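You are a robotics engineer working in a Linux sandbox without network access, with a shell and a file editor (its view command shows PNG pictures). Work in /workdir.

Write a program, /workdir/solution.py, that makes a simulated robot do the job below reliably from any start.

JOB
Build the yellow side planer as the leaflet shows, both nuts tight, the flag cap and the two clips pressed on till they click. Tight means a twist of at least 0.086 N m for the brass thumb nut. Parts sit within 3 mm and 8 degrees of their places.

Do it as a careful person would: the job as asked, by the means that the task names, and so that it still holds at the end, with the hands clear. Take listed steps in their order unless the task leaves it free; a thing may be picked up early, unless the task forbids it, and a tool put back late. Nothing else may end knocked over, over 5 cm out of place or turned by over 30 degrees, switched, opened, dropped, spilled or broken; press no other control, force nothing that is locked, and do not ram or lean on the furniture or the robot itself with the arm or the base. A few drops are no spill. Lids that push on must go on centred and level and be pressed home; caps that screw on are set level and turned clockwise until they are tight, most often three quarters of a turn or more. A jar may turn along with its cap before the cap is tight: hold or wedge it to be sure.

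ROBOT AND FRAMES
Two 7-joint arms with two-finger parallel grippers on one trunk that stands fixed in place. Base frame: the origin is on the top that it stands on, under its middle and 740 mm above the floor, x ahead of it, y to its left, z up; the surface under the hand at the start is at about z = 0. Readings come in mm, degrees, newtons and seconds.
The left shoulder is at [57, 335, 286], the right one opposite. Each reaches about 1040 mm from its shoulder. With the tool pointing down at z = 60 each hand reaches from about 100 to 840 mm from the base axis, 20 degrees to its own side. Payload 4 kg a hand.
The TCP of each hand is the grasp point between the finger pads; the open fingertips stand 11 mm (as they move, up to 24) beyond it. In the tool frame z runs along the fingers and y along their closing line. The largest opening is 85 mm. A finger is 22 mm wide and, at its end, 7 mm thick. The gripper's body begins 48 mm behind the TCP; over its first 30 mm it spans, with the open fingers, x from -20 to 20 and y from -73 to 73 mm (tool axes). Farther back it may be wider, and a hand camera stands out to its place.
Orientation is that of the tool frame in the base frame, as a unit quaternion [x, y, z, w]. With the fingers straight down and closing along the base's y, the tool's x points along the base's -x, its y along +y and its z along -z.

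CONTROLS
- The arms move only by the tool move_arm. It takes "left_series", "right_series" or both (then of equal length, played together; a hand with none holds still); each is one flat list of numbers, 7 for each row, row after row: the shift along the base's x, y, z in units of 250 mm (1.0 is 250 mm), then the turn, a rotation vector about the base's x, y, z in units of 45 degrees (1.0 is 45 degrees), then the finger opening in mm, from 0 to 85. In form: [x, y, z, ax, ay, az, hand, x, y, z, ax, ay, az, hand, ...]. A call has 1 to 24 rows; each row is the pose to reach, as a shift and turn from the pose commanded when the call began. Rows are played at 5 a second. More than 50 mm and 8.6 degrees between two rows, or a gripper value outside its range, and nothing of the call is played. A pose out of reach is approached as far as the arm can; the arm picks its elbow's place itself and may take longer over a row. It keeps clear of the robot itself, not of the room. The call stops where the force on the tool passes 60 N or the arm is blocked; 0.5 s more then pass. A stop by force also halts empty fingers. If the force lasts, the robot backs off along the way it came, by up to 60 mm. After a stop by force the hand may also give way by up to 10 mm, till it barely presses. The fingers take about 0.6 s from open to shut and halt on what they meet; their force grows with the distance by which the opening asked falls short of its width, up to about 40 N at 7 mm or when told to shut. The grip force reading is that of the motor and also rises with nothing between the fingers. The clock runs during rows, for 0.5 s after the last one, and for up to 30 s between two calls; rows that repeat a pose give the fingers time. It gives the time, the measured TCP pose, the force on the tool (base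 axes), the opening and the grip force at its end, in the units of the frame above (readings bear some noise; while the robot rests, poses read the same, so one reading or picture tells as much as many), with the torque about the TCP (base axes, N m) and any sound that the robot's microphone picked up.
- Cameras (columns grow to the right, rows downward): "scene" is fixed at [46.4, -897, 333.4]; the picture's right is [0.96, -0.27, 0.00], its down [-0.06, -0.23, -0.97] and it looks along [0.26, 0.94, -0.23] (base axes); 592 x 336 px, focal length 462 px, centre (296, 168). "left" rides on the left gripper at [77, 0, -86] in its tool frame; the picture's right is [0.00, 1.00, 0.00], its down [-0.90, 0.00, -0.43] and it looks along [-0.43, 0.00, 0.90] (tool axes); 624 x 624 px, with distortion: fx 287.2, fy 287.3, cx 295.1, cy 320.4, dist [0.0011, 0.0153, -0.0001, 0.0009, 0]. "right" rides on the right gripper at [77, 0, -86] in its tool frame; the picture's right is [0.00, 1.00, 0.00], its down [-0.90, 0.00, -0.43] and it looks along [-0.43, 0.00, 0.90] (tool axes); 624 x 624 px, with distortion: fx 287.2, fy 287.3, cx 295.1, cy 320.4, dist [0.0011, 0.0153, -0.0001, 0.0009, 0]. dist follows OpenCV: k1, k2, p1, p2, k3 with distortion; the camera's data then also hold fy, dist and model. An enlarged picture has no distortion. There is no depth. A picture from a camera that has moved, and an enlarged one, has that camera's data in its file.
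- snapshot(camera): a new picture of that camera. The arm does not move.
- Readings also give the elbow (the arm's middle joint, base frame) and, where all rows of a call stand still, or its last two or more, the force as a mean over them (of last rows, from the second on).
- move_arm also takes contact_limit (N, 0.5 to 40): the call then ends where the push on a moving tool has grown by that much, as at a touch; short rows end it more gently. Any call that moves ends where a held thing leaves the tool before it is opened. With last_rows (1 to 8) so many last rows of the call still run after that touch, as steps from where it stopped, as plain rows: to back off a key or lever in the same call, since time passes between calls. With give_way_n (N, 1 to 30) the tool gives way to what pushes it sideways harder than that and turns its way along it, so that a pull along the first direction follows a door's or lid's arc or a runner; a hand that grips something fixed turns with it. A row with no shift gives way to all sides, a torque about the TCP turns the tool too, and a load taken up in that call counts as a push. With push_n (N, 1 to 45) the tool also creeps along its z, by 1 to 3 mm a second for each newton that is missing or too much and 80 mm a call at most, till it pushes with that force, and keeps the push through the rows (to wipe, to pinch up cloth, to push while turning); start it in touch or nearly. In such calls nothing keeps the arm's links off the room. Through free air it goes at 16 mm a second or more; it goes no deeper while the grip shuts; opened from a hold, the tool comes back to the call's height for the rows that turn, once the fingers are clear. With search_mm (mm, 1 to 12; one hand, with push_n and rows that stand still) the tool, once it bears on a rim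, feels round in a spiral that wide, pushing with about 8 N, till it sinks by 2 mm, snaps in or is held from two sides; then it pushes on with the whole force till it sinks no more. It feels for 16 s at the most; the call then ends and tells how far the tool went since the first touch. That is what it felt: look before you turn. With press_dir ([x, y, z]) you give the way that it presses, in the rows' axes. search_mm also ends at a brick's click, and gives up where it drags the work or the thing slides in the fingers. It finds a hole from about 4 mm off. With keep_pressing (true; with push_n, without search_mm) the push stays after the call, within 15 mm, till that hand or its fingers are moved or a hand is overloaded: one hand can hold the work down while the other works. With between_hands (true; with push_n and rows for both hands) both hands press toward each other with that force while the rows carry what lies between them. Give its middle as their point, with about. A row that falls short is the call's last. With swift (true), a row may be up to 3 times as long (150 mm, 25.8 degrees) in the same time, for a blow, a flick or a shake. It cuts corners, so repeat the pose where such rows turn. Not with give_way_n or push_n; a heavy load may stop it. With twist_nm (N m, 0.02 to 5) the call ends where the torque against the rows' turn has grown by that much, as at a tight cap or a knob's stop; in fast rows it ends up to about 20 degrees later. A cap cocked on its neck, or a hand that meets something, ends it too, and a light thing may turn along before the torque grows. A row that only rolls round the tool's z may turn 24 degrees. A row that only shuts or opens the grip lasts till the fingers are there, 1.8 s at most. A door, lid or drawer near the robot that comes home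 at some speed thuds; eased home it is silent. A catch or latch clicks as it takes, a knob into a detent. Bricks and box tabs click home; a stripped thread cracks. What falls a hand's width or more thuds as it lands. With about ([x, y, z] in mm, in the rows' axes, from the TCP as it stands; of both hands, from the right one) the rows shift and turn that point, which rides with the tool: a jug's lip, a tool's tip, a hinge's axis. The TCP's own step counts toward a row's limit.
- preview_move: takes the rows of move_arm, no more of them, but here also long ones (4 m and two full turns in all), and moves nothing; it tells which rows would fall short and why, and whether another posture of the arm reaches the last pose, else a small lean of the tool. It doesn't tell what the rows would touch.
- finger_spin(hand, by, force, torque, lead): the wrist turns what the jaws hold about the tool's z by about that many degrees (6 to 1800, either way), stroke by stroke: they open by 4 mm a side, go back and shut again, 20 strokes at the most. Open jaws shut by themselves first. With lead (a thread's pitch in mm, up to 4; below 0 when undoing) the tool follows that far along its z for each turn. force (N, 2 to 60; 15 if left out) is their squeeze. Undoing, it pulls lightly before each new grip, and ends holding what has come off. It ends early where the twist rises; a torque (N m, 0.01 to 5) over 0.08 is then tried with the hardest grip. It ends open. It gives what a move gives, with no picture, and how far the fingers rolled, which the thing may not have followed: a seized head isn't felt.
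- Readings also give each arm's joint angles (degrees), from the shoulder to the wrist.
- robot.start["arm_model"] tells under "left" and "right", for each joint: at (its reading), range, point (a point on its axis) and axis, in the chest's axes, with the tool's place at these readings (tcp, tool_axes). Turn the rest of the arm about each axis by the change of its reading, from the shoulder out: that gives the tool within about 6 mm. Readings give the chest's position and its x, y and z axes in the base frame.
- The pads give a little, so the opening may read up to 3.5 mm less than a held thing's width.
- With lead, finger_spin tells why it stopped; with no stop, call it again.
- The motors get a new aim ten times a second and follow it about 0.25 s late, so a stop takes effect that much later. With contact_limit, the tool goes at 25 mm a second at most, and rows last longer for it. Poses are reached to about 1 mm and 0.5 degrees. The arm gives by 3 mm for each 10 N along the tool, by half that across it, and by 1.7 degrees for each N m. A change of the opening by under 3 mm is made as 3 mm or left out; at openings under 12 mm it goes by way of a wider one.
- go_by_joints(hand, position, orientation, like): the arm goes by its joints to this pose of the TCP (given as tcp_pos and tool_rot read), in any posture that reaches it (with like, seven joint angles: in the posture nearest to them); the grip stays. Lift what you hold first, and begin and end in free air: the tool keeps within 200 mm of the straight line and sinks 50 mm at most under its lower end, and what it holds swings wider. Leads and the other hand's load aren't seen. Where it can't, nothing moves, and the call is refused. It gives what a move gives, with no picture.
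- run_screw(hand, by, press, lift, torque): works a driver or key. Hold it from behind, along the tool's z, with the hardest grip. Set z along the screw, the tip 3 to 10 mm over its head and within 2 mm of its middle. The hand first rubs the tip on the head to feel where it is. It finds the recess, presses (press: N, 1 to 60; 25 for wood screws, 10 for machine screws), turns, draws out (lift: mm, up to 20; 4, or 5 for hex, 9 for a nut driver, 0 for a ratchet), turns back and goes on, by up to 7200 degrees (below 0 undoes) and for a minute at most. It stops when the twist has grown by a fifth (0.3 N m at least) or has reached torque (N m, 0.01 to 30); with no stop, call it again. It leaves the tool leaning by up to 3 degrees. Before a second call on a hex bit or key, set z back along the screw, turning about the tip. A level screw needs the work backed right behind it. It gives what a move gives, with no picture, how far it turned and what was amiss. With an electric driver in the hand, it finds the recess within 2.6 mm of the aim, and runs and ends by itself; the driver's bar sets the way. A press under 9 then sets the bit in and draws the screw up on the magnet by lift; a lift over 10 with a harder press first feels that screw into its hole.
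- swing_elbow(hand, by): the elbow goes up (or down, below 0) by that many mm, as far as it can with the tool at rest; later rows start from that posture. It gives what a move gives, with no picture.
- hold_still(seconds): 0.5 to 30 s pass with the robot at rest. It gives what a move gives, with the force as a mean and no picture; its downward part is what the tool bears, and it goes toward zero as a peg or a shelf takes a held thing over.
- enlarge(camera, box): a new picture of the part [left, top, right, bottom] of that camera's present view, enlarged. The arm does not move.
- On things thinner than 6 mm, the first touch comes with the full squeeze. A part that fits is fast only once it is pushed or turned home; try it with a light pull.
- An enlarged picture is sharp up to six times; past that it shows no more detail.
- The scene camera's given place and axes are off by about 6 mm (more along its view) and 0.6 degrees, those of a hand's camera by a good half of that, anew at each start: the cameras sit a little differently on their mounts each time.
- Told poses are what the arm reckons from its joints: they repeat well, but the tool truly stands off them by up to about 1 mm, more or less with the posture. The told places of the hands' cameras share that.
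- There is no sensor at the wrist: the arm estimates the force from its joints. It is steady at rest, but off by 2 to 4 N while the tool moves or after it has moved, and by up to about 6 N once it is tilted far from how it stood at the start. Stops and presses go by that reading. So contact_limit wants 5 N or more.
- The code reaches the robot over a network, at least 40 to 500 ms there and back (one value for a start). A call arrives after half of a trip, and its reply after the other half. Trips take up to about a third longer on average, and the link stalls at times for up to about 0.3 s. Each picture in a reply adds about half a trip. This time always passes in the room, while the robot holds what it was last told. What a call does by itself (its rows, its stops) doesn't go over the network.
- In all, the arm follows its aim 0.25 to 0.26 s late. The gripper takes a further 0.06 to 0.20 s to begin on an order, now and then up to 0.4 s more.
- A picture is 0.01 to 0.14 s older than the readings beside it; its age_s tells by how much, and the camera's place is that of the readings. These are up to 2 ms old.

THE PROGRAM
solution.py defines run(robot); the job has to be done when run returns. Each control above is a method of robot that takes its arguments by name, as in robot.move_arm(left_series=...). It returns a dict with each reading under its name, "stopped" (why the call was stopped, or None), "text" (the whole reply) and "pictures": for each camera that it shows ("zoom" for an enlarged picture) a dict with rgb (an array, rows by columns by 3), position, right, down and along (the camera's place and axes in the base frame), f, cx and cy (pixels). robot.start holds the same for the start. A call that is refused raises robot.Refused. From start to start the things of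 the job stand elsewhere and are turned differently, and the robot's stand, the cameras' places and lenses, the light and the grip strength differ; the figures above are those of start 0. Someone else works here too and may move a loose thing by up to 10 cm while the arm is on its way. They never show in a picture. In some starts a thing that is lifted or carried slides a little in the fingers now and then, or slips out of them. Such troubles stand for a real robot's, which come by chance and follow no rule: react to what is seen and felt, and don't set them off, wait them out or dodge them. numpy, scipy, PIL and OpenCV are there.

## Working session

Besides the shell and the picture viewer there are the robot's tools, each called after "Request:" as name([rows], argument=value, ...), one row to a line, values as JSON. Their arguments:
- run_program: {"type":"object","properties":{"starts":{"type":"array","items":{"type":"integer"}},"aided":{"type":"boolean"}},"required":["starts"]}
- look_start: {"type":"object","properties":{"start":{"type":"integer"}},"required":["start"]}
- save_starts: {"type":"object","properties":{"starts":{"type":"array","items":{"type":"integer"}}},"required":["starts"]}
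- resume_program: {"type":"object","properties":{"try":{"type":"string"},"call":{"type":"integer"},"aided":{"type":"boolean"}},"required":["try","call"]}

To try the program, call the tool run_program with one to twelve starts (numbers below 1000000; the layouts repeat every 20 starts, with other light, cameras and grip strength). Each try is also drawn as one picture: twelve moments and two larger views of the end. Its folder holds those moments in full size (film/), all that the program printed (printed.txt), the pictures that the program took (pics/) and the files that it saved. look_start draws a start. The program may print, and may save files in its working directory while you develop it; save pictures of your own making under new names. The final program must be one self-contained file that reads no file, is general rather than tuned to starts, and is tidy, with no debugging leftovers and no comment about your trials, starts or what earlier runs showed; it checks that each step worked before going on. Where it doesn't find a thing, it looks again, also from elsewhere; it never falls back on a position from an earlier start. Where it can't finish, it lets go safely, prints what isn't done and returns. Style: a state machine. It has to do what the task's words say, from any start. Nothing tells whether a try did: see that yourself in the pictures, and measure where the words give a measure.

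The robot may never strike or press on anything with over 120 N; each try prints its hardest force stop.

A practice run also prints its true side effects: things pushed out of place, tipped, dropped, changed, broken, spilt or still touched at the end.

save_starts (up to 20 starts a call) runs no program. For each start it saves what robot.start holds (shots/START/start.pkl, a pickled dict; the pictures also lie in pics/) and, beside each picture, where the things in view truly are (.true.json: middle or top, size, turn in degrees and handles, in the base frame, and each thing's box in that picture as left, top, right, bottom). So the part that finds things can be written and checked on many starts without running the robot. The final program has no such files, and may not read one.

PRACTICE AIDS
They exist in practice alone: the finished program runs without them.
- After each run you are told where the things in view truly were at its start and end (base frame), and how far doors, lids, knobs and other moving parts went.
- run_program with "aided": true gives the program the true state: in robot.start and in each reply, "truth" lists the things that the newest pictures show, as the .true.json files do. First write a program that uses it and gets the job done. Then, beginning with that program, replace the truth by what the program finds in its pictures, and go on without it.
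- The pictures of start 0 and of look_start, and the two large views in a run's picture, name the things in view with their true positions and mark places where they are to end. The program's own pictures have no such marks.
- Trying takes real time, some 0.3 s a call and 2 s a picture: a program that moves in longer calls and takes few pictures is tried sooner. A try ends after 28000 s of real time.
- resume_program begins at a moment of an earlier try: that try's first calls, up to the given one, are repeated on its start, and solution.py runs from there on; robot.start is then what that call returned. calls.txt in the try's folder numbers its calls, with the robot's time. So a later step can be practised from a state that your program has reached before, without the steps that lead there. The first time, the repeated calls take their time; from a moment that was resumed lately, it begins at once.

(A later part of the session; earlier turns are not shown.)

```bash
cd /workdir && cat src/c_fit.py src/d_arm.py
```

```text
# ---------------------------------------------------------------- pictures, and fitting shapes to them

TONES = {       # logarithms of brightness, red over green and blue over green, against the board's wood; and their spreads
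    "wood": ((-0.1, 0.01, 0.0), (0.25, 0.04, 0.05)),
    "rim": ((-0.3, -0.15, 0.1), (0.3, 0.09, 0.05)),
    "mat": ((-0.45, -0.32, 0.2), (0.3, 0.04, 0.04)),
    "teal": ((-0.7, -0.62, 0.47), (0.4, 0.1, 0.09)),
    "white": ((0.35, -0.15, 0.27), (0.2, 0.04, 0.04)),
    "grey": ((-0.35, -0.17, 0.3), (0.22, 0.05, 0.05)),
    "black": ((-1.05, -0.13, 0.27), (0.3, 0.06, 0.07)),
    "yellow": ((-0.3, 0.01, -1.18), (0.25, 0.05, 0.18)),
    "brass": ((-0.3, 0.08, -0.58), (0.45, 0.12, 0.17)),
    "orange": ((-0.42, 0.63, -0.5), (0.25, 0.08, 0.1)),
    "red": ((-0.65, 0.82, 0.2), (0.45, 0.28, 0.1)),
    "blue": ((-0.45, -0.46, 0.72), (0.45, 0.16, 0.15))}
HUES = {colour: colour for colour in TONES} | {"black": "grey"}
USUAL_WOOD = np.array([4.9, 0.24, -0.38])
EDGE_FLOOR = 0.012      # the contrast from which a step in a picture counts as an edge
EDGE_DOUBT = 4.0        # neighbouring edge points err together, so each counts for less


class View:
    """A picture without distortion, its camera's pose, and the (shape, pose) pairs that may hide things in it."""

    def __init__(self, picture, camera, screens=(), tool=None, wood=USUAL_WOOD):
        self.picture = picture
        self.f = picture["f"]
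        self.centre = np.array([picture["cx"], picture["cy"]])
        self.size = np.array(picture["rgb"].shape[1::-1])
        self.camera = camera
        self.screens = list(screens)
        self.tool = tool
        self.wood = wood

    def shrunk(self, scale):
        size = np.round(self.size * min(scale, 1.0)).astype(int)
        cx, cy = (self.centre + 0.5) * size / self.size - 0.5
        rgb = cv2.resize(self.picture["rgb"], size, interpolation=cv2.INTER_AREA)
        return View(dict(rgb=rgb, f=self.f * size[0] / self.size[0], cx=cx, cy=cy), self.camera, self.screens, self.tool, self.wood)

    def within(self, frame):
        """The same view in another frame."""
        back = inv(frame)
        return View(self.picture, back @ self.camera, [(shape, back @ T) for shape, T in self.screens], back @ self.tool, self.wood)

    def smooth(self):
        return cv2.GaussianBlur(self.picture["rgb"].astype(np.float32), (0, 0), 0.9)

    def tones(self):
        logs = np.log(self.smooth + 4)
        return np.dstack([logs.mean(axis=2), logs[..., 0] - logs[..., 1], logs[..., 2] - logs[..., 1]])

    def colours(self):
        """For each colour, how likely each pixel is to be of it."""
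        odds = {}
        for colour, (mean, spread) in TONES.items():
            away = np.square((self.tones - np.float32(self.wood + mean)) / np.float32(spread)) @ np.ones(3, np.float32)
            odds[colour] = (1 + away / 8) ** -5.5 / float(np.prod(spread))
        total = sum(odds.values())
        return {colour: odds[colour] / total for colour in TONES}

    def likeness(self, colour):
        return sum(self.colours[other] for other in TONES if HUES[other] == HUES[colour])

    @property
    def eye(self):
        return self.camera[:3, 3]

    def project(self, points):
        local = (np.asarray(points, float) - self.eye) @ self.camera[:3, :3]
        depth = np.maximum(local[..., 2], 1.0)
        return self.centre + self.f * local[..., :2] / depth[..., None], depth

    def at_height(self, pixels, z):
        flat = (np.asarray(pixels, float) - self.centre) / self.f
        rays = np.concatenate([flat, np.ones_like(flat[..., :1])], axis=-1) @ self.camera[:3, :3].T
        return self.eye + rays * ((z - self.eye[2]) / np.minimum(rays[..., 2], -1e-3))[..., None]

    def pixel_size(self, point):
        return float(self.project(point)[1] / self.f)

    def sees(self, points):
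        pixels = self.project(points)[0]
        seen = np.all((pixels >= 2) & (pixels <= self.size - 3), axis=1)
        for shape, T in self.screens:
            seen &= ~shape.hides(T, self.eye, points, 0.5)
        return seen

    def outlines(self, shape, T):
        """For each solid: its outline's corners in the shape's frame, their pixels, and the rounding in pixels."""
        for solid in shape.solids:
            pixels, depth = self.project(apply(T, solid.corners))
            order = cv2.convexHull(pixels.astype(np.float32), returnPoints=False)[:, 0]
            yield solid, solid.corners[order], pixels[order], solid.rounding * self.f / depth.mean()

    def mask(self, shape, T, grown=0.0):
        image = np.zeros(self.size[::-1], np.uint8)
        for _, corners, pixels, rounding in self.outlines(shape, T):
            polygon = np.round(np.clip(pixels, -2e4, 2e4) * 8).astype(np.int32)
            cv2.fillConvexPoly(image, polygon, 1, shift=3)
            width = int(min(2 * (rounding + grown / self.pixel_size(apply(T, corners.mean(axis=0)))), 200))
            if width > 1:
                cv2.polylines(image, [polygon], True, 1, width, shift=3)
        return image.astype(bool)


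def outward(pixels):
    """Outward normals of the sides of a convex polygon, and the sides' lengths."""
    sides = np.roll(pixels, -1, axis=0) - pixels
    normals = unit(sides[:, ::-1] * (1, -1))
    if np.sum(normals * (pixels - pixels.mean(axis=0))) < 0:
        normals = -normals
    return normals, np.linalg.norm(sides, axis=1)


def edge_points(shape, T, view, spacing=5.0):
    """Where the shape's edges ought to show: points (shape's frame), picture normals, and which are outline."""
    outlines = [(s, c, p, r) + outward(p) for s, c, p, r in view.outlines(shape, T)]
    points, normals = [np.zeros((0, 3))], [np.zeros((0, 2))]
    for solid, corners, pixels, rounding, side_normals, lengths in outlines:
        if not solid.outlined:
            continue
        ends = np.cumsum(lengths)
        along = np.arange(spacing / 2, ends[-1], max(spacing, ends[-1] / 400))
        side = np.searchsorted(ends, along)
        share = (1 - (ends[side] - along) / np.maximum(lengths[side], 1e-9))[:, None]
        local = corners[side] * (1 - share) + corners[(side + 1) % len(corners)] * share
        normal = side_normals[side]
        world = apply(T, local)
        lines = view.project(world)[0] - view.centre
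        across = unit(np.c_[normal, -np.sum(normal * lines, axis=1) / view.f]) @ view.camera[:3, :3].T
        local = local + solid.rounding * across @ T[:3, :3]
        at = view.project(apply(T, local))[0]
        free = np.ones(len(at), bool)
        for other, _, polygon, grown, other_normals, _ in outlines:
            if other is not solid:
                free &= (at @ other_normals.T - np.sum(polygon * other_normals, axis=1)).max(axis=1) > grown + 1.5
        points.append(local[free])
        normals.append(normal[free])
    count = sum(map(len, points))
    if len(shape.marks):
        world = apply(T, shape.marks[:, :3])
        facing = np.sum(unit(view.eye - world) * (shape.marks[:, 6:] @ T[:3, :3].T), axis=1) > 0.2
        facing &= ~shape.hides(T, view.eye, world + shape.marks[:, 6:] @ T[:3, :3].T * 0.3)
        shown = shape.marks[facing]
        direction = view.project(apply(T, shown[:, :3] + 0.1 * shown[:, 3:6]))[0] - view.project(world[facing])[0]
        points.append(shown[:, :3])
        normals.append(unit(direction[:, ::-1] * (1, -1)))
    points, normals = np.vstack(points), np.vstack(normals)
    outline = np.arange(len(points)) < count
    seen = view.sees(apply(T, points)) if len(points) else np.zeros(0, bool)
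    return points[seen], normals[seen], outline[seen]


def sample(image, pixels):
    pixels = pixels.astype(np.float32)
    return cv2.remap(image, pixels[..., 0], pixels[..., 1], cv2.INTER_LINEAR, borderMode=cv2.BORDER_REPLICATE)


class Edges:
    """The strongest steps in a picture across each expected edge point."""

    KEPT = 4

    def __init__(self, shape, T, view, reach, likeness=None):
        self.view = view
        self.points, self.normals, self.outline = edge_points(shape, T, view)
        self.found = self.strength = np.zeros((0, self.KEPT))
        if not len(self.points):
            return
        pixels, depth = view.project(apply(T, self.points))
        half = int(np.clip(reach * view.f / np.median(depth), 3, 70)) + 3
        steps = np.arange(-half, half + 1)
        line = pixels[:, None] + self.normals[:, None] * steps[:, None]
        aside = self.normals[:, None, ::-1] * (1.5, -1.5)
        profile = sum(sample(view.smooth, line + k * aside) for k in (-1, 0, 1)) / 3
        change = (profile[:, 2:] - profile[:, :-2]) / 2
        height = np.linalg.norm(change, axis=2)
        contrast = np.linalg.norm(change / (profile[:, 1:-1] + 25), axis=2)
        middle, before, after = height[:, 1:-1], height[:, :-2], height[:, 2:]
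        strength = np.where((middle >= before) & (middle > after), contrast[:, 1:-1], 0.0)
        if likeness is not None:
            inner = sample(likeness, line[:, 2:-2] - 3 * self.normals[:, None])
            outer = sample(likeness, line[:, 2:-2] + 3 * self.normals[:, None])
            strength *= np.where(self.outline[:, None], 0.3 + 1.2 * np.clip(inner - outer, -0.15, 1), 1.0)
        fine = 0.5 * (before - after) / np.minimum(before - 2 * middle + after, -1e-6)
        best = np.argsort(-strength, axis=1)[:, :self.KEPT]
        offsets = np.take_along_axis(steps[2:-2] + np.clip(fine, -0.5, 0.5), best, axis=1)
        self.found = np.sum(pixels * self.normals, axis=1)[:, None] + offsets
        self.strength = np.take_along_axis(strength, best, axis=1)

    def misses(self, T):
        """Distance (mm) from each expected point to each step, and its change with a nudge of T."""
        world = apply(T, self.points)
        pixels, depth = self.view.project(world)
        lines = (pixels - self.view.centre) / self.view.f
        across = np.c_[self.normals, -np.sum(self.normals * lines, axis=1)] @ self.view.camera[:3, :3].T
        slope = np.c_[across, np.radians(np.cross(world - T[:3, 3], across))]
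        return (self.found - np.sum(pixels * self.normals, axis=1)[:, None]) * (depth / self.view.f)[:, None], slope

    def pulls(self, T, spread):
        """The likeliest step for each point: its miss, its weight and the slope."""
        miss, slope = self.misses(T)
        strongest = self.strength.max(axis=1, keepdims=True) + 1e-9
        belief = self.strength ** 2 / (self.strength ** 2 + EDGE_FLOOR ** 2) * (0.15 + 0.85 * self.strength / strongest)
        belief = belief * np.exp(-0.5 * (miss / spread) ** 2)
        best = belief.argmax(axis=1)[:, None]
        return np.take_along_axis(miss, best, axis=1)[:, 0], np.take_along_axis(belief, best, axis=1)[:, 0], slope


@dataclass
class Fit:
    pose: np.ndarray
    support: float        # the share of expected edge points that the pictures bear out
    count: int            # how many edge points were in view


def fit_shape(shape, expected, view, sigma, reach=2.0, likeness=None):
    """Moves a shape until its edges lie on those of the view, which it looks for within `reach` mm.

    sigma tells how far (mm, degrees; the view's axes) it may be from the expected pose.
    """
    T, stiffness = expected, np.diag(1 / np.square(np.asarray(sigma, float)))
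    finest = max(0.15, 0.7 * view.pixel_size(T[:3, 3]))
    for k in range(max(0, int(np.log(reach / finest) / 0.51)) + 3):
        spread = max(finest, reach * 0.6 ** k)
        edges = Edges(shape, T, view, 2 * spread, likeness)
        if not len(edges.points):
            return Fit(T, 0.0, 0)
        for _ in range(4):
            miss, weight, slope = edges.pulls(T, spread)
            scaled = slope.T * (weight / (EDGE_DOUBT * spread) ** 2)
            T = nudged(T, np.linalg.solve(scaled @ slope + stiffness,
                                          scaled @ miss + stiffness @ step_between(T, expected)))
    return Fit(T, float(edges.pulls(T, 2 * finest)[1].mean()), len(edges.points))


# ---------------------------------------------------------------- the arms

class Setback(Exception):
    """A move did not go as planned; the step has to be taken up anew."""


class Refusal(Setback):
    """The robot did not take a call."""


class Chain:
    """An arm's kinematics."""

    SWIVELS = (0, -35, 35, -70, 70)

    def __init__(self, model, chest):
        self.limits = np.array(model["range"])
        self.axes, self.points = unit(model["axis"]), np.array(model["point"]) + chest
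        self.home = pose(np.array(model["tool_axes"]).T, np.array(model["tcp"]) + chest)
        self.home, self.points, self.axes = self.forward(-np.array(model["at"]))
        self.signs = np.sign(self.axes.sum(axis=1))
        self.shoulder = np.r_[self.points[0, :2], self.points[1, 2]]
        self.wrist = apply(inv(self.home), self.points[5])

    def forward(self, joints):
        """The tool's pose, and a point on each joint's axis with its direction."""
        rot, at, points, axes = np.eye(3), np.zeros(3), np.empty((7, 3)), np.empty((7, 3))
        for k, (point, axis) in enumerate(zip(self.points, self.axes)):
            points[k], axes[k] = rot @ point + at, rot @ axis
            rot = rot @ rotation(axis * joints[k])
            at = points[k] - rot @ point
        return pose(rot, at) @ self.home, points, axes

    def follow(self, joints, goal, rounds=2):
        """The joints after a short step to the goal, made with the least joint motion."""
        for _ in range(rounds):
            tool, points, axes = self.forward(joints)
            slope = np.r_[np.radians(np.cross(axes, tool[:3, 3] - points)).T, axes.T]
            joints = joints + slope.T @ np.linalg.solve(slope @ slope.T + 1e-4 * np.eye(6), step_between(tool, goal))
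        return joints

    def strain(self, joints):
        """Grows toward the joints' limits, and is infinite close to them."""
        spare = np.minimum(joints - self.limits[:, 0], self.limits[:, 1] - joints)
        if spare.min() < 3.0:
            return np.inf
        return float(np.sum(np.clip(1 - spare / (30, 20, 30, 12, 40, 15, 25), 0, 1) ** 2)
                     + 0.3 * (joints[2] / 70) ** 2 + 0.3 * (joints[4] / 90) ** 2)

    def postures(self, goal):
        """Rough joint angles that reach the goal with the elbow up, the easiest first."""
        upper, fore = np.diff(self.points[[1, 3, 5], 2])
        x, y, z = apply(goal, self.wrist) - self.shoulder
        bend = (x * x + y * y + z * z - upper ** 2 - fore ** 2) / (2 * upper * fore)
        found = []
        for swivel in np.radians(self.SWIVELS) if abs(bend) < 0.95 else ():
            out = fore * np.sqrt(1 - bend ** 2)
            if x * x + y * y <= (out * np.sin(swivel)) ** 2:
                continue
            ahead = np.sqrt(x * x + y * y - (out * np.sin(swivel)) ** 2)
            arm = np.degrees([np.arctan2(y, x) - np.arctan2(out * np.sin(swivel), ahead),
                              np.arctan2(ahead, z) - np.arctan2(out * np.cos(swivel), upper + fore * bend),
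                              swivel, np.arccos(bend)])
            rest = functools.reduce(np.matmul, [rotation(axis * a) for axis, a in zip((EZ, EY, EZ, EY), arm)]).T
            rest = rest @ goal[:3, :3] @ self.home[:3, :3].T
            for s in (1, -1):
                wrist = np.degrees([np.arctan2(s * rest[1, 2], s * rest[0, 2]), s * np.arccos(np.clip(rest[2, 2], -1, 1)),
                                    np.arctan2(s * rest[2, 1], -s * rest[2, 0])])
                joints = np.r_[arm, wrist] * self.signs
                found.append((self.strain(joints), joints))
        return sorted((entry for entry in found if entry[0] < np.inf), key=lambda entry: entry[0])

    def bones(self, joints):
        """Centres of balls that fill the arm: six for the upper arm, then the forearm and the wrist."""
        tool, points, _ = self.forward(joints)
        return np.vstack([np.linspace(points[1], points[3], 6), np.linspace(points[3], points[5], 6)[1:],
                          np.linspace(points[5], apply(tool, (0, 0, -170)), 4)[1:]])


def line(start, goal, step, turn_step):
    """Poses from the start (left out) to the goal."""
    change = step_between(start, goal)
    count = int(max(np.linalg.norm(change[:3]) / step, np.linalg.norm(change[3:]) / turn_step) + 0.999) or 1
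    return [nudged(start, change * k / count) for k in range(1, count + 1)]


class Link:
    """The robot, its newest readings, and how many snaps it has heard."""

    def __init__(self, robot):
        self.robot = robot
        self.readings = robot.start
        self.snaps = 0

    def call(self, control, **arguments):
        try:
            reply = getattr(self.robot, control)(**arguments)
        except self.robot.Refused as refusal:
            raise Refusal(f"{control} was refused: {refusal}") from refusal
        if "left_tcp_pos" in reply:
            self.readings = reply
        self.snaps += any(sound in str(reply.get("heard")) for sound in ("snap", "click"))
        return reply


class Arm:
    """One arm with its hand and camera. Poses are in the frame that both arms share."""

    PITCH = np.radians(25.5)
    NOMINAL_MOUNT = pose(np.c_[EY, (-np.cos(PITCH), 0, -np.sin(PITCH)), (-np.sin(PITCH), 0, np.cos(PITCH))], (77, 0, -86))

    def __init__(self, link, name):
        start = link.robot.start
        self.link = link
        self.name = name
        self.chain = Chain(start["arm_model"][name], np.array(start["chest position"]))
        self.lens = start["pictures"][name]
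        self.mount = self.NOMINAL_MOUNT
        self.wood = USUAL_WOOD              # how its camera shows the board
        self.offset = np.zeros(3)           # from what this arm tells to the shared frame
        self.aim = self.tool                # the pose last commanded
        self.opening = min(85.0, self.width)

    def reading(self, what):
        return np.array(self.link.readings[f"{self.name}_{what}"], float)

    @property
    def tool(self):
        return pose(Rotation.from_quat(self.reading("tool_rot")).as_matrix(), self.reading("tcp_pos") + self.offset)

    @property
    def joints(self):
        return self.reading("joint angles")

    @property
    def width(self):
        return float(self.reading("grip_width"))

    def play(self, poses, openings=None, **options):
        """Runs through the poses, one for each row. Returns the last reply; a stop ends the run."""
        openings = [self.opening] * len(poses) if openings is None else openings
        for first in range(0, len(poses), 24):
            chunk, widths = poses[first:first + 24], openings[first:first + 24]
            rows = [np.r_[step_between(self.aim, goal) / (250, 250, 250, 45, 45, 45), width] for goal, width in zip(chunk, widths)]
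            reply = self.link.call("move_arm", **{f"{self.name}_series": np.ravel(rows).tolist()}, **options)
            self.aim, self.opening = chunk[-1], widths[-1]
            if reply["stopped"] or options.keys() & {"push_n", "give_way_n"} or "out of reach" in reply["text"]:
                self.aim = self.tool
            if reply["stopped"]:
                break
        return reply

    def move(self, *goals, step=30.0):
        """Goes through the goals in straight lines, in free air."""
        poses = [self.aim]
        for goal in goals:
            poses += line(poses[-1], goal, step, 6.0)
        self.follow(poses[1:])

    def follow(self, poses):
        """Runs through the poses, in free air."""
        self.arrived(poses[-1], self.play(poses))

    def feel(self, goal, force, step=3.0):
        """Goes straight toward the goal till it meets that force. Tells whether it did."""
        start, change = self.aim, step_between(self.aim, goal)
        reply = self.play(line(start, goal, step, 2.0), contact_limit=force)
        if "on the row's line" in reply["text"]:
            self.aim = nudged(start, change * (step_between(start, self.tool)[:3] @ change[:3]) / (change[:3] @ change[:3]))
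        return bool(reply["stopped"])

    def set_opening(self, opening):
        self.play([self.aim], [float(np.clip(opening, 0, 85))])

    def go_by_joints(self, goal, joints):
        """Goes to the goal in that posture. Where that is refused it goes by halves, and may end close by."""
        share = 1.0
        for _ in range(14):
            between = self.joints + share * (joints - self.joints)
            tool = goal if share == 1 else self.chain.forward(between)[0]
            try:
                reply = self.link.call("go_by_joints", hand=self.name, position=(tool[:3, 3] - self.offset).tolist(),
                                       orientation=Rotation.from_matrix(tool[:3, :3]).as_quat().tolist(), like=between.tolist())
            except Refusal:
                if np.abs(joints - self.joints).max() < 12:
                    return
                share /= 2
                continue
            self.arrived(tool, reply)
            if share == 1:
                return
            share = 1.0
        raise Setback(f"the {self.name} arm finds no way")

    def arrived(self, goal, reply):
        miss = step_between(self.tool, goal)
        if reply["stopped"] or np.linalg.norm(miss[:3]) > 6 or np.linalg.norm(miss[3:]) > 3:
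            self.aim = self.tool
            raise Setback(f"the {self.name} arm was stopped: {reply['stopped'] or 'it fell short'}")
        self.aim = goal

    def look(self, points=None, border=6.0):
        """A view that takes in the points with a border (mm), or all that the camera sees."""
        size = self.lens["rgb"].shape[0]
        middle, half = np.full(2, size / 2), size / 2
        if points is not None:
            pixels, depth = View(self.lens, self.tool @ self.mount).project(points)
            low, high = np.clip([pixels.min(axis=0), pixels.max(axis=0)], 0, size)
            half = np.clip((high - low).max() / 2 + border * self.lens["f"] / np.median(depth), size / 12, size / 2)
            middle = np.clip((low + high) / 2, half, size - half)
        window = [int(round(v)) for v in np.r_[middle - half, middle + half]]
        picture = self.link.call("enlarge", camera=self.name, box=window)["pictures"]["zoom"]
        u, _, vt = np.linalg.svd(np.c_[picture["right"], picture["down"], picture["along"]])
        tool = pose(u @ vt @ self.NOMINAL_MOUNT[:3, :3].T, self.tool[:3, 3])
        return View(picture, tool @ self.mount, [(hand_shape(round(self.width, 1)), tool)], tool, self.wood)
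```

```bash
cd /workdir && cat src/e_kinds.py src/f_world.py src/g_plan.py
```

```text
# ---------------------------------------------------------------- how each kind of part lies, is held and goes on

UPRIGHT, ON_SIDE, UPSIDE_DOWN = np.eye(4), turn(EY, 90), turn(EY, 180)
ROUND = 24
ALL_ROUND, ACROSS_X, ACROSS_Y = range(0, 360, 360 // ROUND), (90, 270), (0, 180)
TILTS = [base + tilt for base in (0, 90, 180, 270) for tilt in (-30, -20, -10, 0, 10, 20, 30, 37, 45, 53)]
ASIDES = (0, -5, 5)


@dataclass(eq=False)
class Pinch:
    """A place at which to hold a part. With no yaw and no tilt the tool points down its z and closes along its y."""
    place: np.ndarray
    yaws: tuple
    width: float
    insets: tuple           # how far behind the fingertips the place may lie, the best first
    tilts: tuple = tuple(TILTS)
    asides: tuple = (0,)    # how far off the pads' middle line it may lie
    cost: float = 0.0


@dataclass(eq=False)
class Grip:
    tool: np.ndarray        # the tool's pose in the part's frame, once the part is held
    taking: np.ndarray      # and while the fingers shut: they turn the part by the difference
    width: float
    cost: float = 0.0


@dataclass(eq=False)
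class Kind:
    name: str
    shape: Shape
    colour: str
    pinches: list
    rests: list                     # the turns in which it lies on a top, the usual one first
    symmetry: int = 1               # in how many turns about its z it looks the same
    engages: float = 10.0           # how far above its seat it meets what guides it
    drops: float = 0.0              # from how far above its seat it may be let go
    overshoot: float = 2.5          # how far past its seat it is aimed, to be sure of a touch
    squeeze: float = 85.0           # by how much the opening asked falls short of its width
    steepest: float = 62.0          # how far the tool may lean as it is set in place
    painted: Shape = None           # the part of it that has its colour
    balance: np.ndarray = None      # its centre of weight

    def __post_init__(self):
        self.painted = self.painted or self.shape
        self.balance = self.shape.skin().mean(axis=0) if self.balance is None else self.balance

    def grips(self, T, cramped=False):
        """The grips from above for the part at that pose; for a cramped place also skew ones, and at the pads' edges."""
        skews = [(0, 0, 0), (18, 0, 0), (-18, 0, 0), (0, 0, 20), (0, 0, -20)] if cramped else [(0, 0, 0)]
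        for pinch in self.pinches:
            for yaw, tilt, skew in itertools.product(pinch.yaws, pinch.tilts, skews):
                if skew[2] and pinch.yaws is ALL_ROUND and abs(T[2, 2]) > 0.9:
                    continue
                square = pinch.place @ turn(EZ, yaw) @ turn(EY, 180 + tilt)
                skewed = square @ pose(rotation(skew))
                up = T[2, :3] @ skewed[:3, :3]
                if up[0] < -0.45 or abs(up[1]) > 0.45 or up[2] > -0.57:
                    continue
                for inset, aside in itertools.product(pinch.insets, ASIDES + (-8, 8) if cramped else pinch.asides):
                    back = shift(aside, 0, inset - fingertip(pinch.width - 2))
                    cost = pinch.cost + (abs(inset - pinch.insets[0]) + abs(aside)) / 8 + any(skew)
                    yield Grip(square @ back, skewed @ back, pinch.width, cost)


def foam_kind(name, length):
    places, tilts = (0, -10, 10) if length < 60 else (0,), TILTS[1:8]
    pinches = [Pinch(shift(0, y, 14), ACROSS_X, 49, (3, 6, 9), tilts, cost=abs(y) / 25) for y in places]
    if length < 60:
        pinches += [Pinch(shift(x, 0, 14), ACROSS_Y, 49, (3, 6, 9), tilts, cost=abs(x) / 25) for x in places]
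    else:
        pinches += [Pinch(shift(0, y, 14), ACROSS_X, 49, (6, 9), tilts, cost=2.5) for y in (-25, 25)]
    return Kind(name, foam_shape(length), "white", pinches, [UPRIGHT], 4 if length < 60 else 2, drops=6, overshoot=0, squeeze=6,
                painted=Shape([box((-24, 24), (0.5 - length / 2, length / 2 - 0.5), (17, 18))]))


def bracket_kind(name, post, height):
    place = shift(0, post, min(height - 8, 30))
    return Kind(name, bracket_shape(post, height), "black",
                [Pinch(place, ACROSS_X, 12, (7, 4)), Pinch(place, ACROSS_Y, 12, (7, 4), cost=1.0)],
                [UPRIGHT, ON_SIDE, turn(EY, -90), turn(EX, -90)], engages=16, drops=2, steepest=35)


def endwise(length, insets):
    return Pinch(shift(z=length / 2) @ turn(EX, 90), ACROSS_Y, length, insets, cost=2.0)


def clip_kind(colour):
    pinches = [Pinch(shift(z=16), ACROSS_Y, 15, (4, 2, 7)), Pinch(shift(z=26), ACROSS_X, 14, (4, 2, 7), cost=0.7),
               Pinch(shift(z=21), ACROSS_Y, 14.6, (4, 2), cost=1.0), Pinch(shift(z=7), ACROSS_Y, 16, (4, 2), cost=1.5),
               Pinch(shift(z=28), ACROSS_X, 14, (12,), (0,)), endwise(42, (4, 2))]
    return Kind(f"{colour} clip", clip_shape(), colour, pinches, [ON_SIDE, UPRIGHT, turn(EX, 90)], 2, engages=9.5)


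SLUG = Kind("slug", slug_shape(), "grey",
            [Pinch(shift(z=14), ALL_ROUND, 15, (3, 6), asides=ASIDES), Pinch(shift(z=9), ALL_ROUND, 15, (5, 3), cost=0.5),
             endwise(18, (4, 2))], [UPRIGHT, ON_SIDE], ROUND, drops=6)
LONG_FOAM, SHORT_FOAM = foam_kind("long foam float", 114), foam_kind("short foam float", 49)
COVER = Kind("cover", cover_shape(), "yellow", [Pinch(shift(-30, -8, 21), ACROSS_X, 10, (6,), (0, 15))], [UPRIGHT],
             engages=29, steepest=20)
TOW_ARM, TAIL_BRACKET = bracket_kind("tow arm", 38, 49.5), bracket_kind("tail bracket", 36, 21.2)
NUT = Kind("thumb nut", nut_shape(), "brass", [Pinch(shift(z=7), ALL_ROUND, 17.5, (4.5, 2.5), asides=ASIDES), endwise(12.5, (5, 3))],
           [UPRIGHT, UPSIDE_DOWN, ON_SIDE], ROUND, steepest=3)
FLAG = Kind("flag", flag_shape(), "orange", [Pinch(shift(z=5), ACROSS_Y, 16, (3.5, 2), range(-15, 31, 15))], [UPRIGHT],
            engages=18, drops=3, steepest=20, painted=Shape(flag_shape().solids[2:]), balance=np.array([20, -1, 3]))
CAP = Kind("flag cap", cap_shape(), "black", [Pinch(shift(z=5.5), ALL_ROUND, 13.5, (4, 2), asides=ASIDES), endwise(12, (4, 2))],
           [UPRIGHT, UPSIDE_DOWN, ON_SIDE], ROUND, steepest=20)
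RED_CLIP, BLUE_CLIP = clip_kind("red"), clip_kind("blue")
HULL = Kind("hull", hull_shape(), "yellow", [], [UPRIGHT])
PARTS = [COVER, LONG_FOAM, SHORT_FOAM, FLAG, RED_CLIP, BLUE_CLIP, NUT, TOW_ARM, TAIL_BRACKET, SLUG, CAP]

DECK = 26.6                         # the cover's top, in the hull's frame
POCKET_FLOOR = HALF_THICKNESS - POCKET_DEPTH


@dataclass(eq=False)
class Step:
    kind: Kind
    seat: np.ndarray        # in the hull's frame
    way: str = "set"        # "set", "screw" or "press"


STEPS = [Step(SLUG, shift(x, y, POCKET_FLOOR + 1)) for x, y in SLUG_HOLES] + [
    Step(LONG_FOAM, shift(13, np.mean(POCKETS[0]), POCKET_FLOOR)),
    Step(SHORT_FOAM, shift(13, np.mean(POCKETS[1]), POCKET_FLOOR)),
    Step(COVER, shift(z=DECK - HALF_THICKNESS)),
    Step(TOW_ARM, shift(*STUDS[0], DECK)),
    Step(TAIL_BRACKET, shift(*STUDS[1], DECK)),
    Step(NUT, shift(*STUDS[0], DECK + 6), "screw"),
    Step(NUT, shift(*STUDS[1], DECK + 6), "screw"),
    Step(FLAG, shift(*PIVOT, DECK)),
    Step(CAP, shift(*PIVOT, DECK + 9.3), "press"),
    Step(RED_CLIP, shift(STUDS[0][0], STUDS[0][1] + 38, DECK + 49.5), "press"),
    Step(BLUE_CLIP, shift(STUDS[1][0], STUDS[1][1] + 36, DECK + 21.2), "press")]


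# ---------------------------------------------------------------- what stands where

class Pillar(Solid):
    """A solid with all that lies under it: a hand that is clear of it can come straight down."""

    def __init__(self, corners, rounding=0.0):
        corners = np.asarray(corners, float)
        super().__init__(np.vstack([corners, corners * (1, 1, 0) - 60 * EZ]), rounding)
        self.low, self.high = self.corners.min(axis=0) - rounding, self.corners.max(axis=0) + rounding


class Thing:
    def __init__(self, kind, T):
        self.kind = kind
        self.pose = T
        self.pillars = [Pillar(apply(T, solid.corners), solid.rounding) for solid in kind.shape.solids]

    @property
    def middle(self):
        return apply(self.pose, self.kind.shape.middle)

    @property
    def skin(self):
        return apply(self.pose, self.kind.shape.skin())


ROOMY = 4.0     # more spare room than this is not worth having


def spare_room(pillars, points, needs):
    """By how much the tightest of the points has more room than it needs."""
    reach = np.max(needs) + ROOMY
    low, high = points.min(axis=0) - reach, points.max(axis=0) + reach
    spare = min(ROOMY, float((points[:, 2] - needs).min()))
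    for pillar in pillars:
        if (pillar.low < high).all() and (pillar.high > low).all():
            near = np.flatnonzero(points[:, 2] < pillar.high[2] + reach)
            near = near[((points[near] > pillar.low - reach) & (points[near] < pillar.high + reach)).all(axis=1)]
            if len(near):
                spare = min(spare, float((pillar.gap(points[near]) - needs[near]).min()))
    return spare


def hand_room(pillars, tool, opening):
    points, needs = hand_probes(round(opening))
    return spare_room(pillars, apply(tool, points), needs)


BOARD = Shape([box((-120, 180), (-380, 380), (-BOARD_TOP, 0))])         # in the hull's frame, as are the next two
BLOCKS = Shape([box((-58, -46), (-20, 20), (-1, 9)), box((46, 58), (-20, 20), (-1, 9)), box((-20, 20), (-139, -127), (-1, 9)),
                box((-4, 4), (110, 118), (-1, 9)), box((55, 75), (-216, -186), (-1, 8)), box((59, 73), (-309, -301), (-1, 8))])
LEAFLET = Shape([Solid([(x, y, z - BOARD_TOP) for x, z in ((192, 0), (390, 272), (420, 272)) for y in (-270, 260)])])


class World:
    """The board, the hull in its jig, the parts that are on it, and the loose ones."""

    def __init__(self):
        self.board = self.hull = None
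        self.bench = []
        self.clutter = []           # pillars for what is no part of the job
        self.loose = []
        self.seats = {}             # for each step that is done, its part's pose in the hull's frame
        self.built = {}

    def set_board(self, hull):
        """Lays out the board, the jig and the leaflet around the hull's first pose."""
        self.board = hull
        self.bench = [Pillar(apply(hull, solid.corners)) for solid in BOARD.solids + BLOCKS.solids + LEAFLET.solids]
        self.set_hull(hull)

    def set_hull(self, T):
        self.hull = Thing(HULL, T)
        self.built = {step: Thing(step.kind, T @ seat) for step, seat in self.seats.items()}

    def build_in(self, step, T):
        self.seats[step] = inv(self.hull.pose) @ T
        self.built[step] = Thing(step.kind, T)

    def take_out(self, step):
        del self.seats[step], self.built[step]

    @property
    def todo(self):
        return [step for step in STEPS if step not in self.seats]

    def seat(self, step, near=None):
        """Where the step's part is to end; of the turns in which it looks the same, the one nearest to a pose."""
        seats = [self.hull.pose @ step.seat @ turn(EZ, 360 * k / step.kind.symmetry) for k in range(step.kind.symmetry)]
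        return seats[0] if near is None else max(seats, key=lambda T: T[:3, 0] @ near[:3, 0])

    def is_on(self, step, thing):
        """Whether a loose thing has found the step's seat, fastened or not."""
        gap = step_between(self.seat(step, thing.pose), thing.pose)
        return bool(thing.kind is step.kind and np.hypot(*gap[:2]) < 3 and -3 < gap[2] < ENGAGED[step.way]
                    and np.linalg.norm(gap[3:]) < 9)

    @contextlib.contextmanager
    def supposing(self, thing, moved):
        """The world as it would be with a loose thing moved."""
        loose = self.loose
        self.loose = [moved if t is thing else t for t in loose]
        try:
            yield
        finally:
            self.loose = loose

    def things(self, without=None):
        return [thing for thing in [self.hull, *self.built.values(), *self.loose] if thing not in (without, None)]

    def screens(self, without=None):
        """The things as they hide others, lowered a little so that they leave what stands on them in view."""
        return [(thing.kind.shape, raised(thing.pose, -1.2)) for thing in self.things(without)]

    def pillars(self, without=None):
        return self.bench + self.clutter + [p for thing in self.things(without) for p in thing.pillars]


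class Relief:
    """The heights of all that a part can lie on, in cells of a millimetre, with some play at each edge."""

    CORNER = np.array([0, -700])
    SIZE = np.array([750, 1400])

    def __init__(self, world=None, without=None):
        heights = np.full(self.SIZE[::-1], 0 if world else BOARD_TOP, np.float32)
        tops = []
        if world:
            bearers = world.bench[:-1] + [p for t in world.things(without) for p in t.pillars]
            tops = [(p.high[2], p.high[2], p.corners) for p in bearers]
            hollows = [flat(rectangle((-12, 38), ends), 0) for ends in POCKETS] + [ring(x, y, 0, 9) for x, y in SLUG_HOLES]
            rim, floor = world.hull.pillars[0].high[2] + 0.1, world.hull.pose[2, 3] + POCKET_FLOOR
            tops += [(rim, floor, apply(world.hull.pose, hollow)) for hollow in hollows]
        for _, height, corners in sorted(tops, key=lambda top: top[0]):
            outline = cv2.convexHull(np.round((corners[:, :2] - self.CORNER) * 8).astype(np.int32))
            cv2.fillConvexPoly(heights, outline, float(height), shift=3)
        play = cv2.getStructuringElement(cv2.MORPH_ELLIPSE, (5, 5))
        self.low, self.high = cv2.erode(heights, play), cv2.dilate(heights, play)

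    def under(self, points, level):
        """The heights under the points; close to an edge, whichever is nearest to the level."""
        cells = np.clip(np.round(points[..., :2] - self.CORNER).astype(int), 0, self.SIZE - 1)
        return np.clip(level, self.low[cells[..., 1], cells[..., 0]], self.high[cells[..., 1], cells[..., 0]])

    def levels(self, point, radius):
        """The heights that take up some room around a point."""
        around = np.vstack([ring(*point, radius * share) for share in (0.1, 0.4, 0.7, 1.0)])
        heights, counts = np.unique(np.round(self.under(around, 0.0)), return_counts=True)
        return heights[np.argsort(-counts)[:3]]

    def settle(self, kind, T, level):
        """The pose in which a part comes to rest if it sinks and tips, its weight staying over the same spot."""
        centre = apply(T, kind.balance)
        skin = apply(T, kind.shape.skin(max(2.5, kind.shape.size / 40))) - centre
        rot = np.eye(3)
        for step in (8, 8, 8, 8, 4, 4, 2, 1, 0.5):
            tries = np.array([rot] + [rotation(axis) @ rot for axis in ring(0, 0, 0, step, 8)])
            points = skin @ tries.transpose(0, 2, 1)
            heights = (self.under(points + centre, level) - points[..., 2]).max(axis=1)
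            best = np.argmin(heights + 0.012 * step * (np.arange(9) > 0))
            rot = tries[best]
        return pose(rot, np.r_[centre[:2], heights[best]]) @ shift(*-centre) @ T


# ---------------------------------------------------------------- planning a pick and its place
< truncated lines 306-375 >
...ll(5, BONE)]]
        return min((cdist(bones[3:], balls[:, :3]) - balls[:, 3]).min() - BONE - 10,
                   (cdist(hand, with_upper_arm[:, :3]) - with_upper_arm[:, 3]).min() - 10,
                   (WALLS - bones[:, :2]).min() - BONE, (WALLS - hand[:, :2]).min())

    def fits(self, arm, joints, pillars):
        """Whether the arm keeps clear of the robot and the room."""
        bones = arm.chain.bones(joints)[3:]
        return self.leeway(arm, joints) > 0 and spare_room(pillars, bones, np.full(len(bones), BONE + 10)) >= 0

    def postures(self, arm, tool, pillars):
        """The joints, the easiest first, with which the arm reaches a pose and fits there."""
        for _, rough in arm.chain.postures(tool):
            joints = arm.chain.follow(rough, tool, 4)
            if arm.chain.strain(joints) < np.inf and self.fits(arm, joints, pillars):
                yield joints

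    def glide(self, arm, joints, poses, pillars):
        """The joints after rows through the poses, or None if the arm would not get through."""
        for k, goal in enumerate(poses):
            before, joints = joints, arm.chain.follow(joints, goal)
            if np.abs(joints - before).max() > 22 or arm.chain.strain(joints) == np.inf:
                return None
            if (len(poses) - 1 - k) % 2 == 0 and not self.fits(arm, joints, pillars):
                return None
        return joints

    def above(self, arm, joints, tool):
        """The pose and joints to which the arm can rise straight up, to the height at which it travels."""
        pillars = self.world.pillars()
        for higher in line(tool, raised(tool, TRAVEL_HEIGHT - tool[2, 3]), 20, 5) if tool[2, 3] < TRAVEL_HEIGHT - 5 else ():
            next_joints = self.glide(arm, joints, [higher], pillars)
            if next_joints is None:
                break
            tool, joints = higher, next_joints
        return tool, joints

    def passable(self, arm, joints, end):
        """Whether an arm with an empty hand can go straight from some joint angles to others."""
        pillars = self.world.pillars()
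        return all(self.fits(arm, between, pillars) and hand_room(pillars, raised(arm.chain.forward(between)[0], -15), 60) >= 0
                   for between in np.linspace(joints, end, int(np.abs(end - joints).max() / 6) + 3)[1:-1])

    def route(self, arm, joints, start, goal, pillars, load):
        """A low way up from the start, across, and down to the goal: its poses and the last joints, or None."""
        points = np.vstack([hand_probes(30)[0][::5], load])
        needs = np.full(len(points), 12.0)
        for height in max(start[2, 3], goal[2, 3]) + np.arange(0, 180, 20):
            first, last = (raised(T, height - T[2, 3]) for T in (start, goal))
            if min(spare_room(pillars, apply(T, points), needs) for T in (first, last)) < 0:
                continue
            up = line(start, first, 25, 5)
            lifted = self.glide(arm, joints, up, pillars)
            if lifted is None:
                return None
            ends = sorted(arm.chain.postures(last), key=lambda entry: entry[0] + np.linalg.norm(entry[1] - lifted) / 60)
            ways = [self.sweep(arm.chain, lifted, end, first, last) for _, end in ends[:2]] + [line(first, last, 25, 5)]
            too_low = False
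            for across in ways:
                if any(spare_room(pillars, apply(T, points), needs) < 0 for T in across):
                    too_low = True
                    continue
                rest = across + line(last, goal, 25, 5)
                arrived = self.glide(arm, lifted, rest, pillars)
                if arrived is not None:
                    return up + rest, arrived
            if not too_low:
                return None
        return None

    @staticmethod
    def sweep(chain, joints, end, first, last):
        """Level poses from first to last, near the way that the joints would take the tool."""
        count = int(np.abs(end - joints).max() / 3) + 1
        poses = [chain.forward(joints + (end - joints) * k / count)[0] for k in range(count + 1)]
        slips = step_between(poses[0], first), step_between(poses[-1], last)
        kept = [first]
        for k, T in enumerate(poses[1:], 1):
            T = nudged(T, slips[0] * (1 - k / count) + slips[1] * k / count)
            T[2, 3] = last[2, 3]
            if k == count or np.linalg.norm(step_between(kept[-1], T) / (25, 25, 25, 5, 5, 5)) > 0.55:
                kept += line(kept[-1], T, 30, 6)
        return kept[1:]

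    def pick_cost(self, thing, grip):
        """What speaks against taking the thing so, and the opening to come down with."""
        tool = thing.pose @ grip.taking
        others = self.world.pillars(without=thing)
        shut = hand_room(others, tool, grip.width)
        best = (np.inf, 0.0)
        for gap in (6.0, 4.0, 9.0, 2.5, 12.0) if shut >= 0 else ():
            opening = grip.width + 2 * gap
            spare = min(shut + 2, hand_room(others, tool, opening) + 1, hand_room(thing.pillars, tool, opening) + 1.5)
            if spare >= 2:
                best = min(best, (max(0.0, 4.5 - spare) * 0.3 + abs(gap - 6) * 0.05, opening))
            if best[0] < 0.2:
                break
        return best

    def place_cost(self, thing, grip, goal):
        """What speaks against setting the thing down so, and how far above the goal it has to be let go."""
        others = self.world.pillars(without=thing)
        for early in np.arange(0, (thing.kind.drops if goal.step else 5) + 0.5):
            tool = raised(goal.pose @ grip.tool, early)
            spare = min(hand_room(others, tool @ turn(EZ, roll), grip.width + gap)
                        for gap in (0, 8) for roll in np.arange(-goal.stroke, goal.stroke + 1, 15))
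            if spare >= 0:
                return 0.2 * early + 0.1 * max(0.0, 2 - spare), early
        return np.inf, 0.0

    def carriage(self, arm, joints, start, thing, grip, goal):
        """The poses that carry a held thing from the start to over its goal, or None if it could not be set there."""
        place, pillars = goal.pose @ grip.tool, self.world.pillars(without=thing)
        hover = raised(place, goal.engages + HOVER)
        way = self.route(arm, joints, start, hover, pillars, apply(inv(grip.tool), thing.kind.shape.skin(6.0)))
        end = way and self.glide(arm, way[1], line(hover, place, 25, 5), pillars)
        return way[0] if end is not None and abs(end[6]) + goal.stroke < 170 else None

    def seats(self, step):
        return [Goal(self.world.seat(step) @ turn(EZ, 360 * k / step.kind.symmetry), step) for k in range(step.kind.symmetry)]

    def free_spots(self, thing, count=3):
        """Places on the board with much room around them, for the thing to be set down and taken anew."""
        pillars = [p for p in self.world.pillars(without=thing) if p.high[2] > BOARD_TOP + 2]
        grid = apply(self.world.board, [(x, y, 3) for x in range(-75, 136, 15) for y in range(-315, 316, 15)])
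        room = np.min([p.gap(grid) for p in pillars], axis=0)
        size = thing.kind.shape.size / 2
        bases = cdist(grid[:, :2], [arm.chain.shoulder[:2] for arm in self.arms]).min(axis=1)
        worth = np.minimum(room - size, 55) - np.abs(bases - 400) / 6
        spots = []
        for k in np.argsort(-worth):
            if len(spots) < count and room[k] > size + 8 and all(np.linalg.norm(grid[k] - s) > 80 for s in spots):
                spots.append(grid[k])
        return spots

    def stopovers(self, thing, rests):
        """Goals at which the thing lies on a free spot in one of those rests."""
        shape, goals = thing.kind.shape, []
        for (rank, spot), (order, rest), yaw in itertools.product(enumerate(self.free_spots(thing)), enumerate(rests), range(0, 360, 30)):
            T = shift(*spot) @ turn(EZ, yaw) @ rest @ shift(*-shape.middle)
            goals.append(Goal(raised(T, BOARD_TOP - shape.lowest(T)), cost=0.3 * rank + 0.5 * order))
        return goals

    def goals_for(self, plan, grip):
        """The goals to try for a thing that is held so: the planned one, like ones, then any stopover."""
        thing, planned = plan.thing, plan.goal
        like = self.seats(planned.step) if planned.step else []
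        like.sort(key=lambda goal: -goal.pose[:3, 0] @ planned.pose[:3, 0])
        aside = self.stopovers(thing, thing.kind.rests) + [Goal(thing.pose)]
        aside.sort(key=lambda goal: goal.cost + np.linalg.norm(step_between(planned.pose, goal.pose)[3:]) / 30)
        for goal in [planned] + like[1:] + aside:
            if lean(goal.pose @ grip.tool) < 68 and self.place_cost(thing, grip, goal)[0] < np.inf:
                yield goal

    def choose(self, things, step, barred):
        """The plan for one of some like things. One that has fallen on the hull goes first."""
        hull = self.world.hull.pillars[0]
        fallen = [thing for thing in things if hull.gap(thing.middle[None] * (1, 1, 0))[0] < 0]
        for group in (fallen, things):
            direct = [Search(self, thing, self.seats(step), barred).run() for thing in group] if len(group) > 1 else []
            plan = min(filter(None, direct), key=lambda plan: plan.cost, default=None)
            plan = plan or next(filter(None, (self.plan(thing, step, barred) for thing in group)), None)
            if plan:
                return plan
        return None

    def plan(self, thing, step, barred):
        """How to take the thing to its seat or else, in that order of choice, to where it can be taken on from, or be turned further."""
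        seats, rests = self.seats(step), thing.kind.rests

        @functools.cache
        def leads_on(goal):
            moved = Thing(thing.kind, goal.pose)
            with self.world.supposing(thing, moved):
                return Search(self, moved, seats, dearest=6.0).run() is not None

        direct = Search(self, thing, seats, barred).run()
        if direct and direct.cost < 4:
            return direct
        onward = self.stopovers(thing, [rest for rest in rests if thing.kind.symmetry != ROUND or rest is UPRIGHT])
        further = self.stopovers(thing, [rest for rest in rests if rest[2, 2] > thing.pose[2, 2] - 0.5])
        searches = [Search(self, thing, onward, barred, accepts=leads_on), Search(self, thing, onward, barred, True, leads_on),
                    Search(self, thing, [goal for goal in further if goal.pose[2, 2] > thing.pose[2, 2] + 0.5], barred),
                    Search(self, thing, further, barred, True)]
        return direct or next(filter(None, map(Search.run, searches)), None)


class Search:
    """Finds the cheapest way to take a thing and set it at one of some goals. The dear checks come last.

    `barred` lists arms with tool poses at which a pick has failed.
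    """

    def __init__(self, planner, thing, goals, barred=(), cramped=False, accepts=lambda goal: True, dearest=14.0):
        self.planner, self.thing, self.goals, self.barred = planner, thing, goals, barred
        self.cramped, self.accepts, self.dearest = cramped, accepts, dearest
        self.pillars = planner.world.pillars(without=thing)
        self.queue, self.order = [], itertools.count()
        self.known, self.failures = {}, collections.Counter()

    def push(self, cost, stage, *arguments):
        if cost < self.dearest:
            heapq.heappush(self.queue, (cost, next(self.order), stage, arguments))

    def recall(self, what, tool, find):
        key = what, np.round(tool[:3] * (50, 50, 50, 2)).astype(int).tobytes()
            self.known[key] = find()

    def strain(self, arm, tool):
        return self.recall(arm, tool, lambda: min([entry[0] for entry in arm.chain.postures(tool)], default=np.inf))

    def run(self):
        for grip in self.thing.kind.grips(self.thing.pose, self.cramped) if self.goals else ():
            pick = self.thing.pose @ grip.taking
            if any(goal.suits(grip) for goal in self.goals[::1 if len(self.goals) < 30 else 12]):
                for arm in self.planner.arms:
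                    self.push(grip.cost + (lean(pick) / 35) ** 2 + 4 * abs(pick[2, 1]), self.reach_pick, arm, grip, pick)
        while self.queue and self.failures.total() < 200:
            cost, _, stage, arguments = heapq.heappop(self.queue)
            plan = stage(cost, *arguments)
            if plan:
                return plan
        return None

    def reach_pick(self, cost, arm, grip, pick):
        if not any(arm is other and np.linalg.norm(step_between(pick, T)) < 12 for other, T in self.barred):
            far = max(0.0, np.linalg.norm(pick[:2, 3] - arm.chain.shoulder[:2]) - 480) / 200
            self.push(cost + self.strain(arm, pick) + far, self.clear_pick, arm, grip, pick)

    def clear_pick(self, cost, arm, grip, pick):
        extra, opening = self.recall("pick", pick, lambda: self.planner.pick_cost(self.thing, grip))
        self.push(cost + extra, self.stand_at_pick, arm, grip, pick, opening)

    def stand_at_pick(self, cost, arm, grip, pick, opening):
        up = line(pick, raised(pick, LOOK_HEIGHT), 25, 5)
        ways = ((joints, self.planner.glide(arm, joints, up, self.pillars)) for joints in self.planner.postures(arm, pick, self.pillars))
        for rank, (joints, risen) in enumerate(itertools.islice((way for way in ways if way[1] is not None), 2)):
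            tight = max(0.0, 20 - min(self.planner.leeway(arm, joints), self.planner.leeway(arm, risen))) / 8
            for goal in self.goals:
                if goal.suits(grip):
                    turned = np.linalg.norm(step_between(self.thing.pose, goal.pose)[3:])
                    extra = 0.5 * rank + tight + goal.cost + (lean(goal.pose @ grip.tool) / 50) ** 2 + turned / 400
                    self.push(cost + extra, self.clear_place, Plan(arm, self.thing, grip, goal, opening, joints, cost))

    def clear_place(self, cost, plan):
        place = plan.goal.pose @ plan.grip.tool
        if self.strain(plan.arm, place) < np.inf:
            extra = self.recall("place", place, lambda: self.planner.place_cost(self.thing, plan.grip, plan.goal)[0])
            self.push(cost + self.strain(plan.arm, place) + extra, self.confirm, plan)

    def confirm(self, cost, plan):
        arm, grip, goal = plan.arm, plan.grip, plan.goal
        marks = (arm, grip), (arm, goal, round(yaw_of(goal.pose @ grip.tool @ UPSIDE_DOWN) / 30))
        if max(self.failures[mark] for mark in marks) >= 3 or not self.accepts(goal):
            return None
        pick = self.thing.pose @ grip.taking
        joints = arm.chain.follow(plan.joints, raised(pick, LIFT), 3)
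        if self.planner.carriage(arm, joints, raised(pick, LIFT), self.thing, grip, goal) is None:
            self.failures.update(marks)
            return None
        plan.cost = cost
        return plan
```

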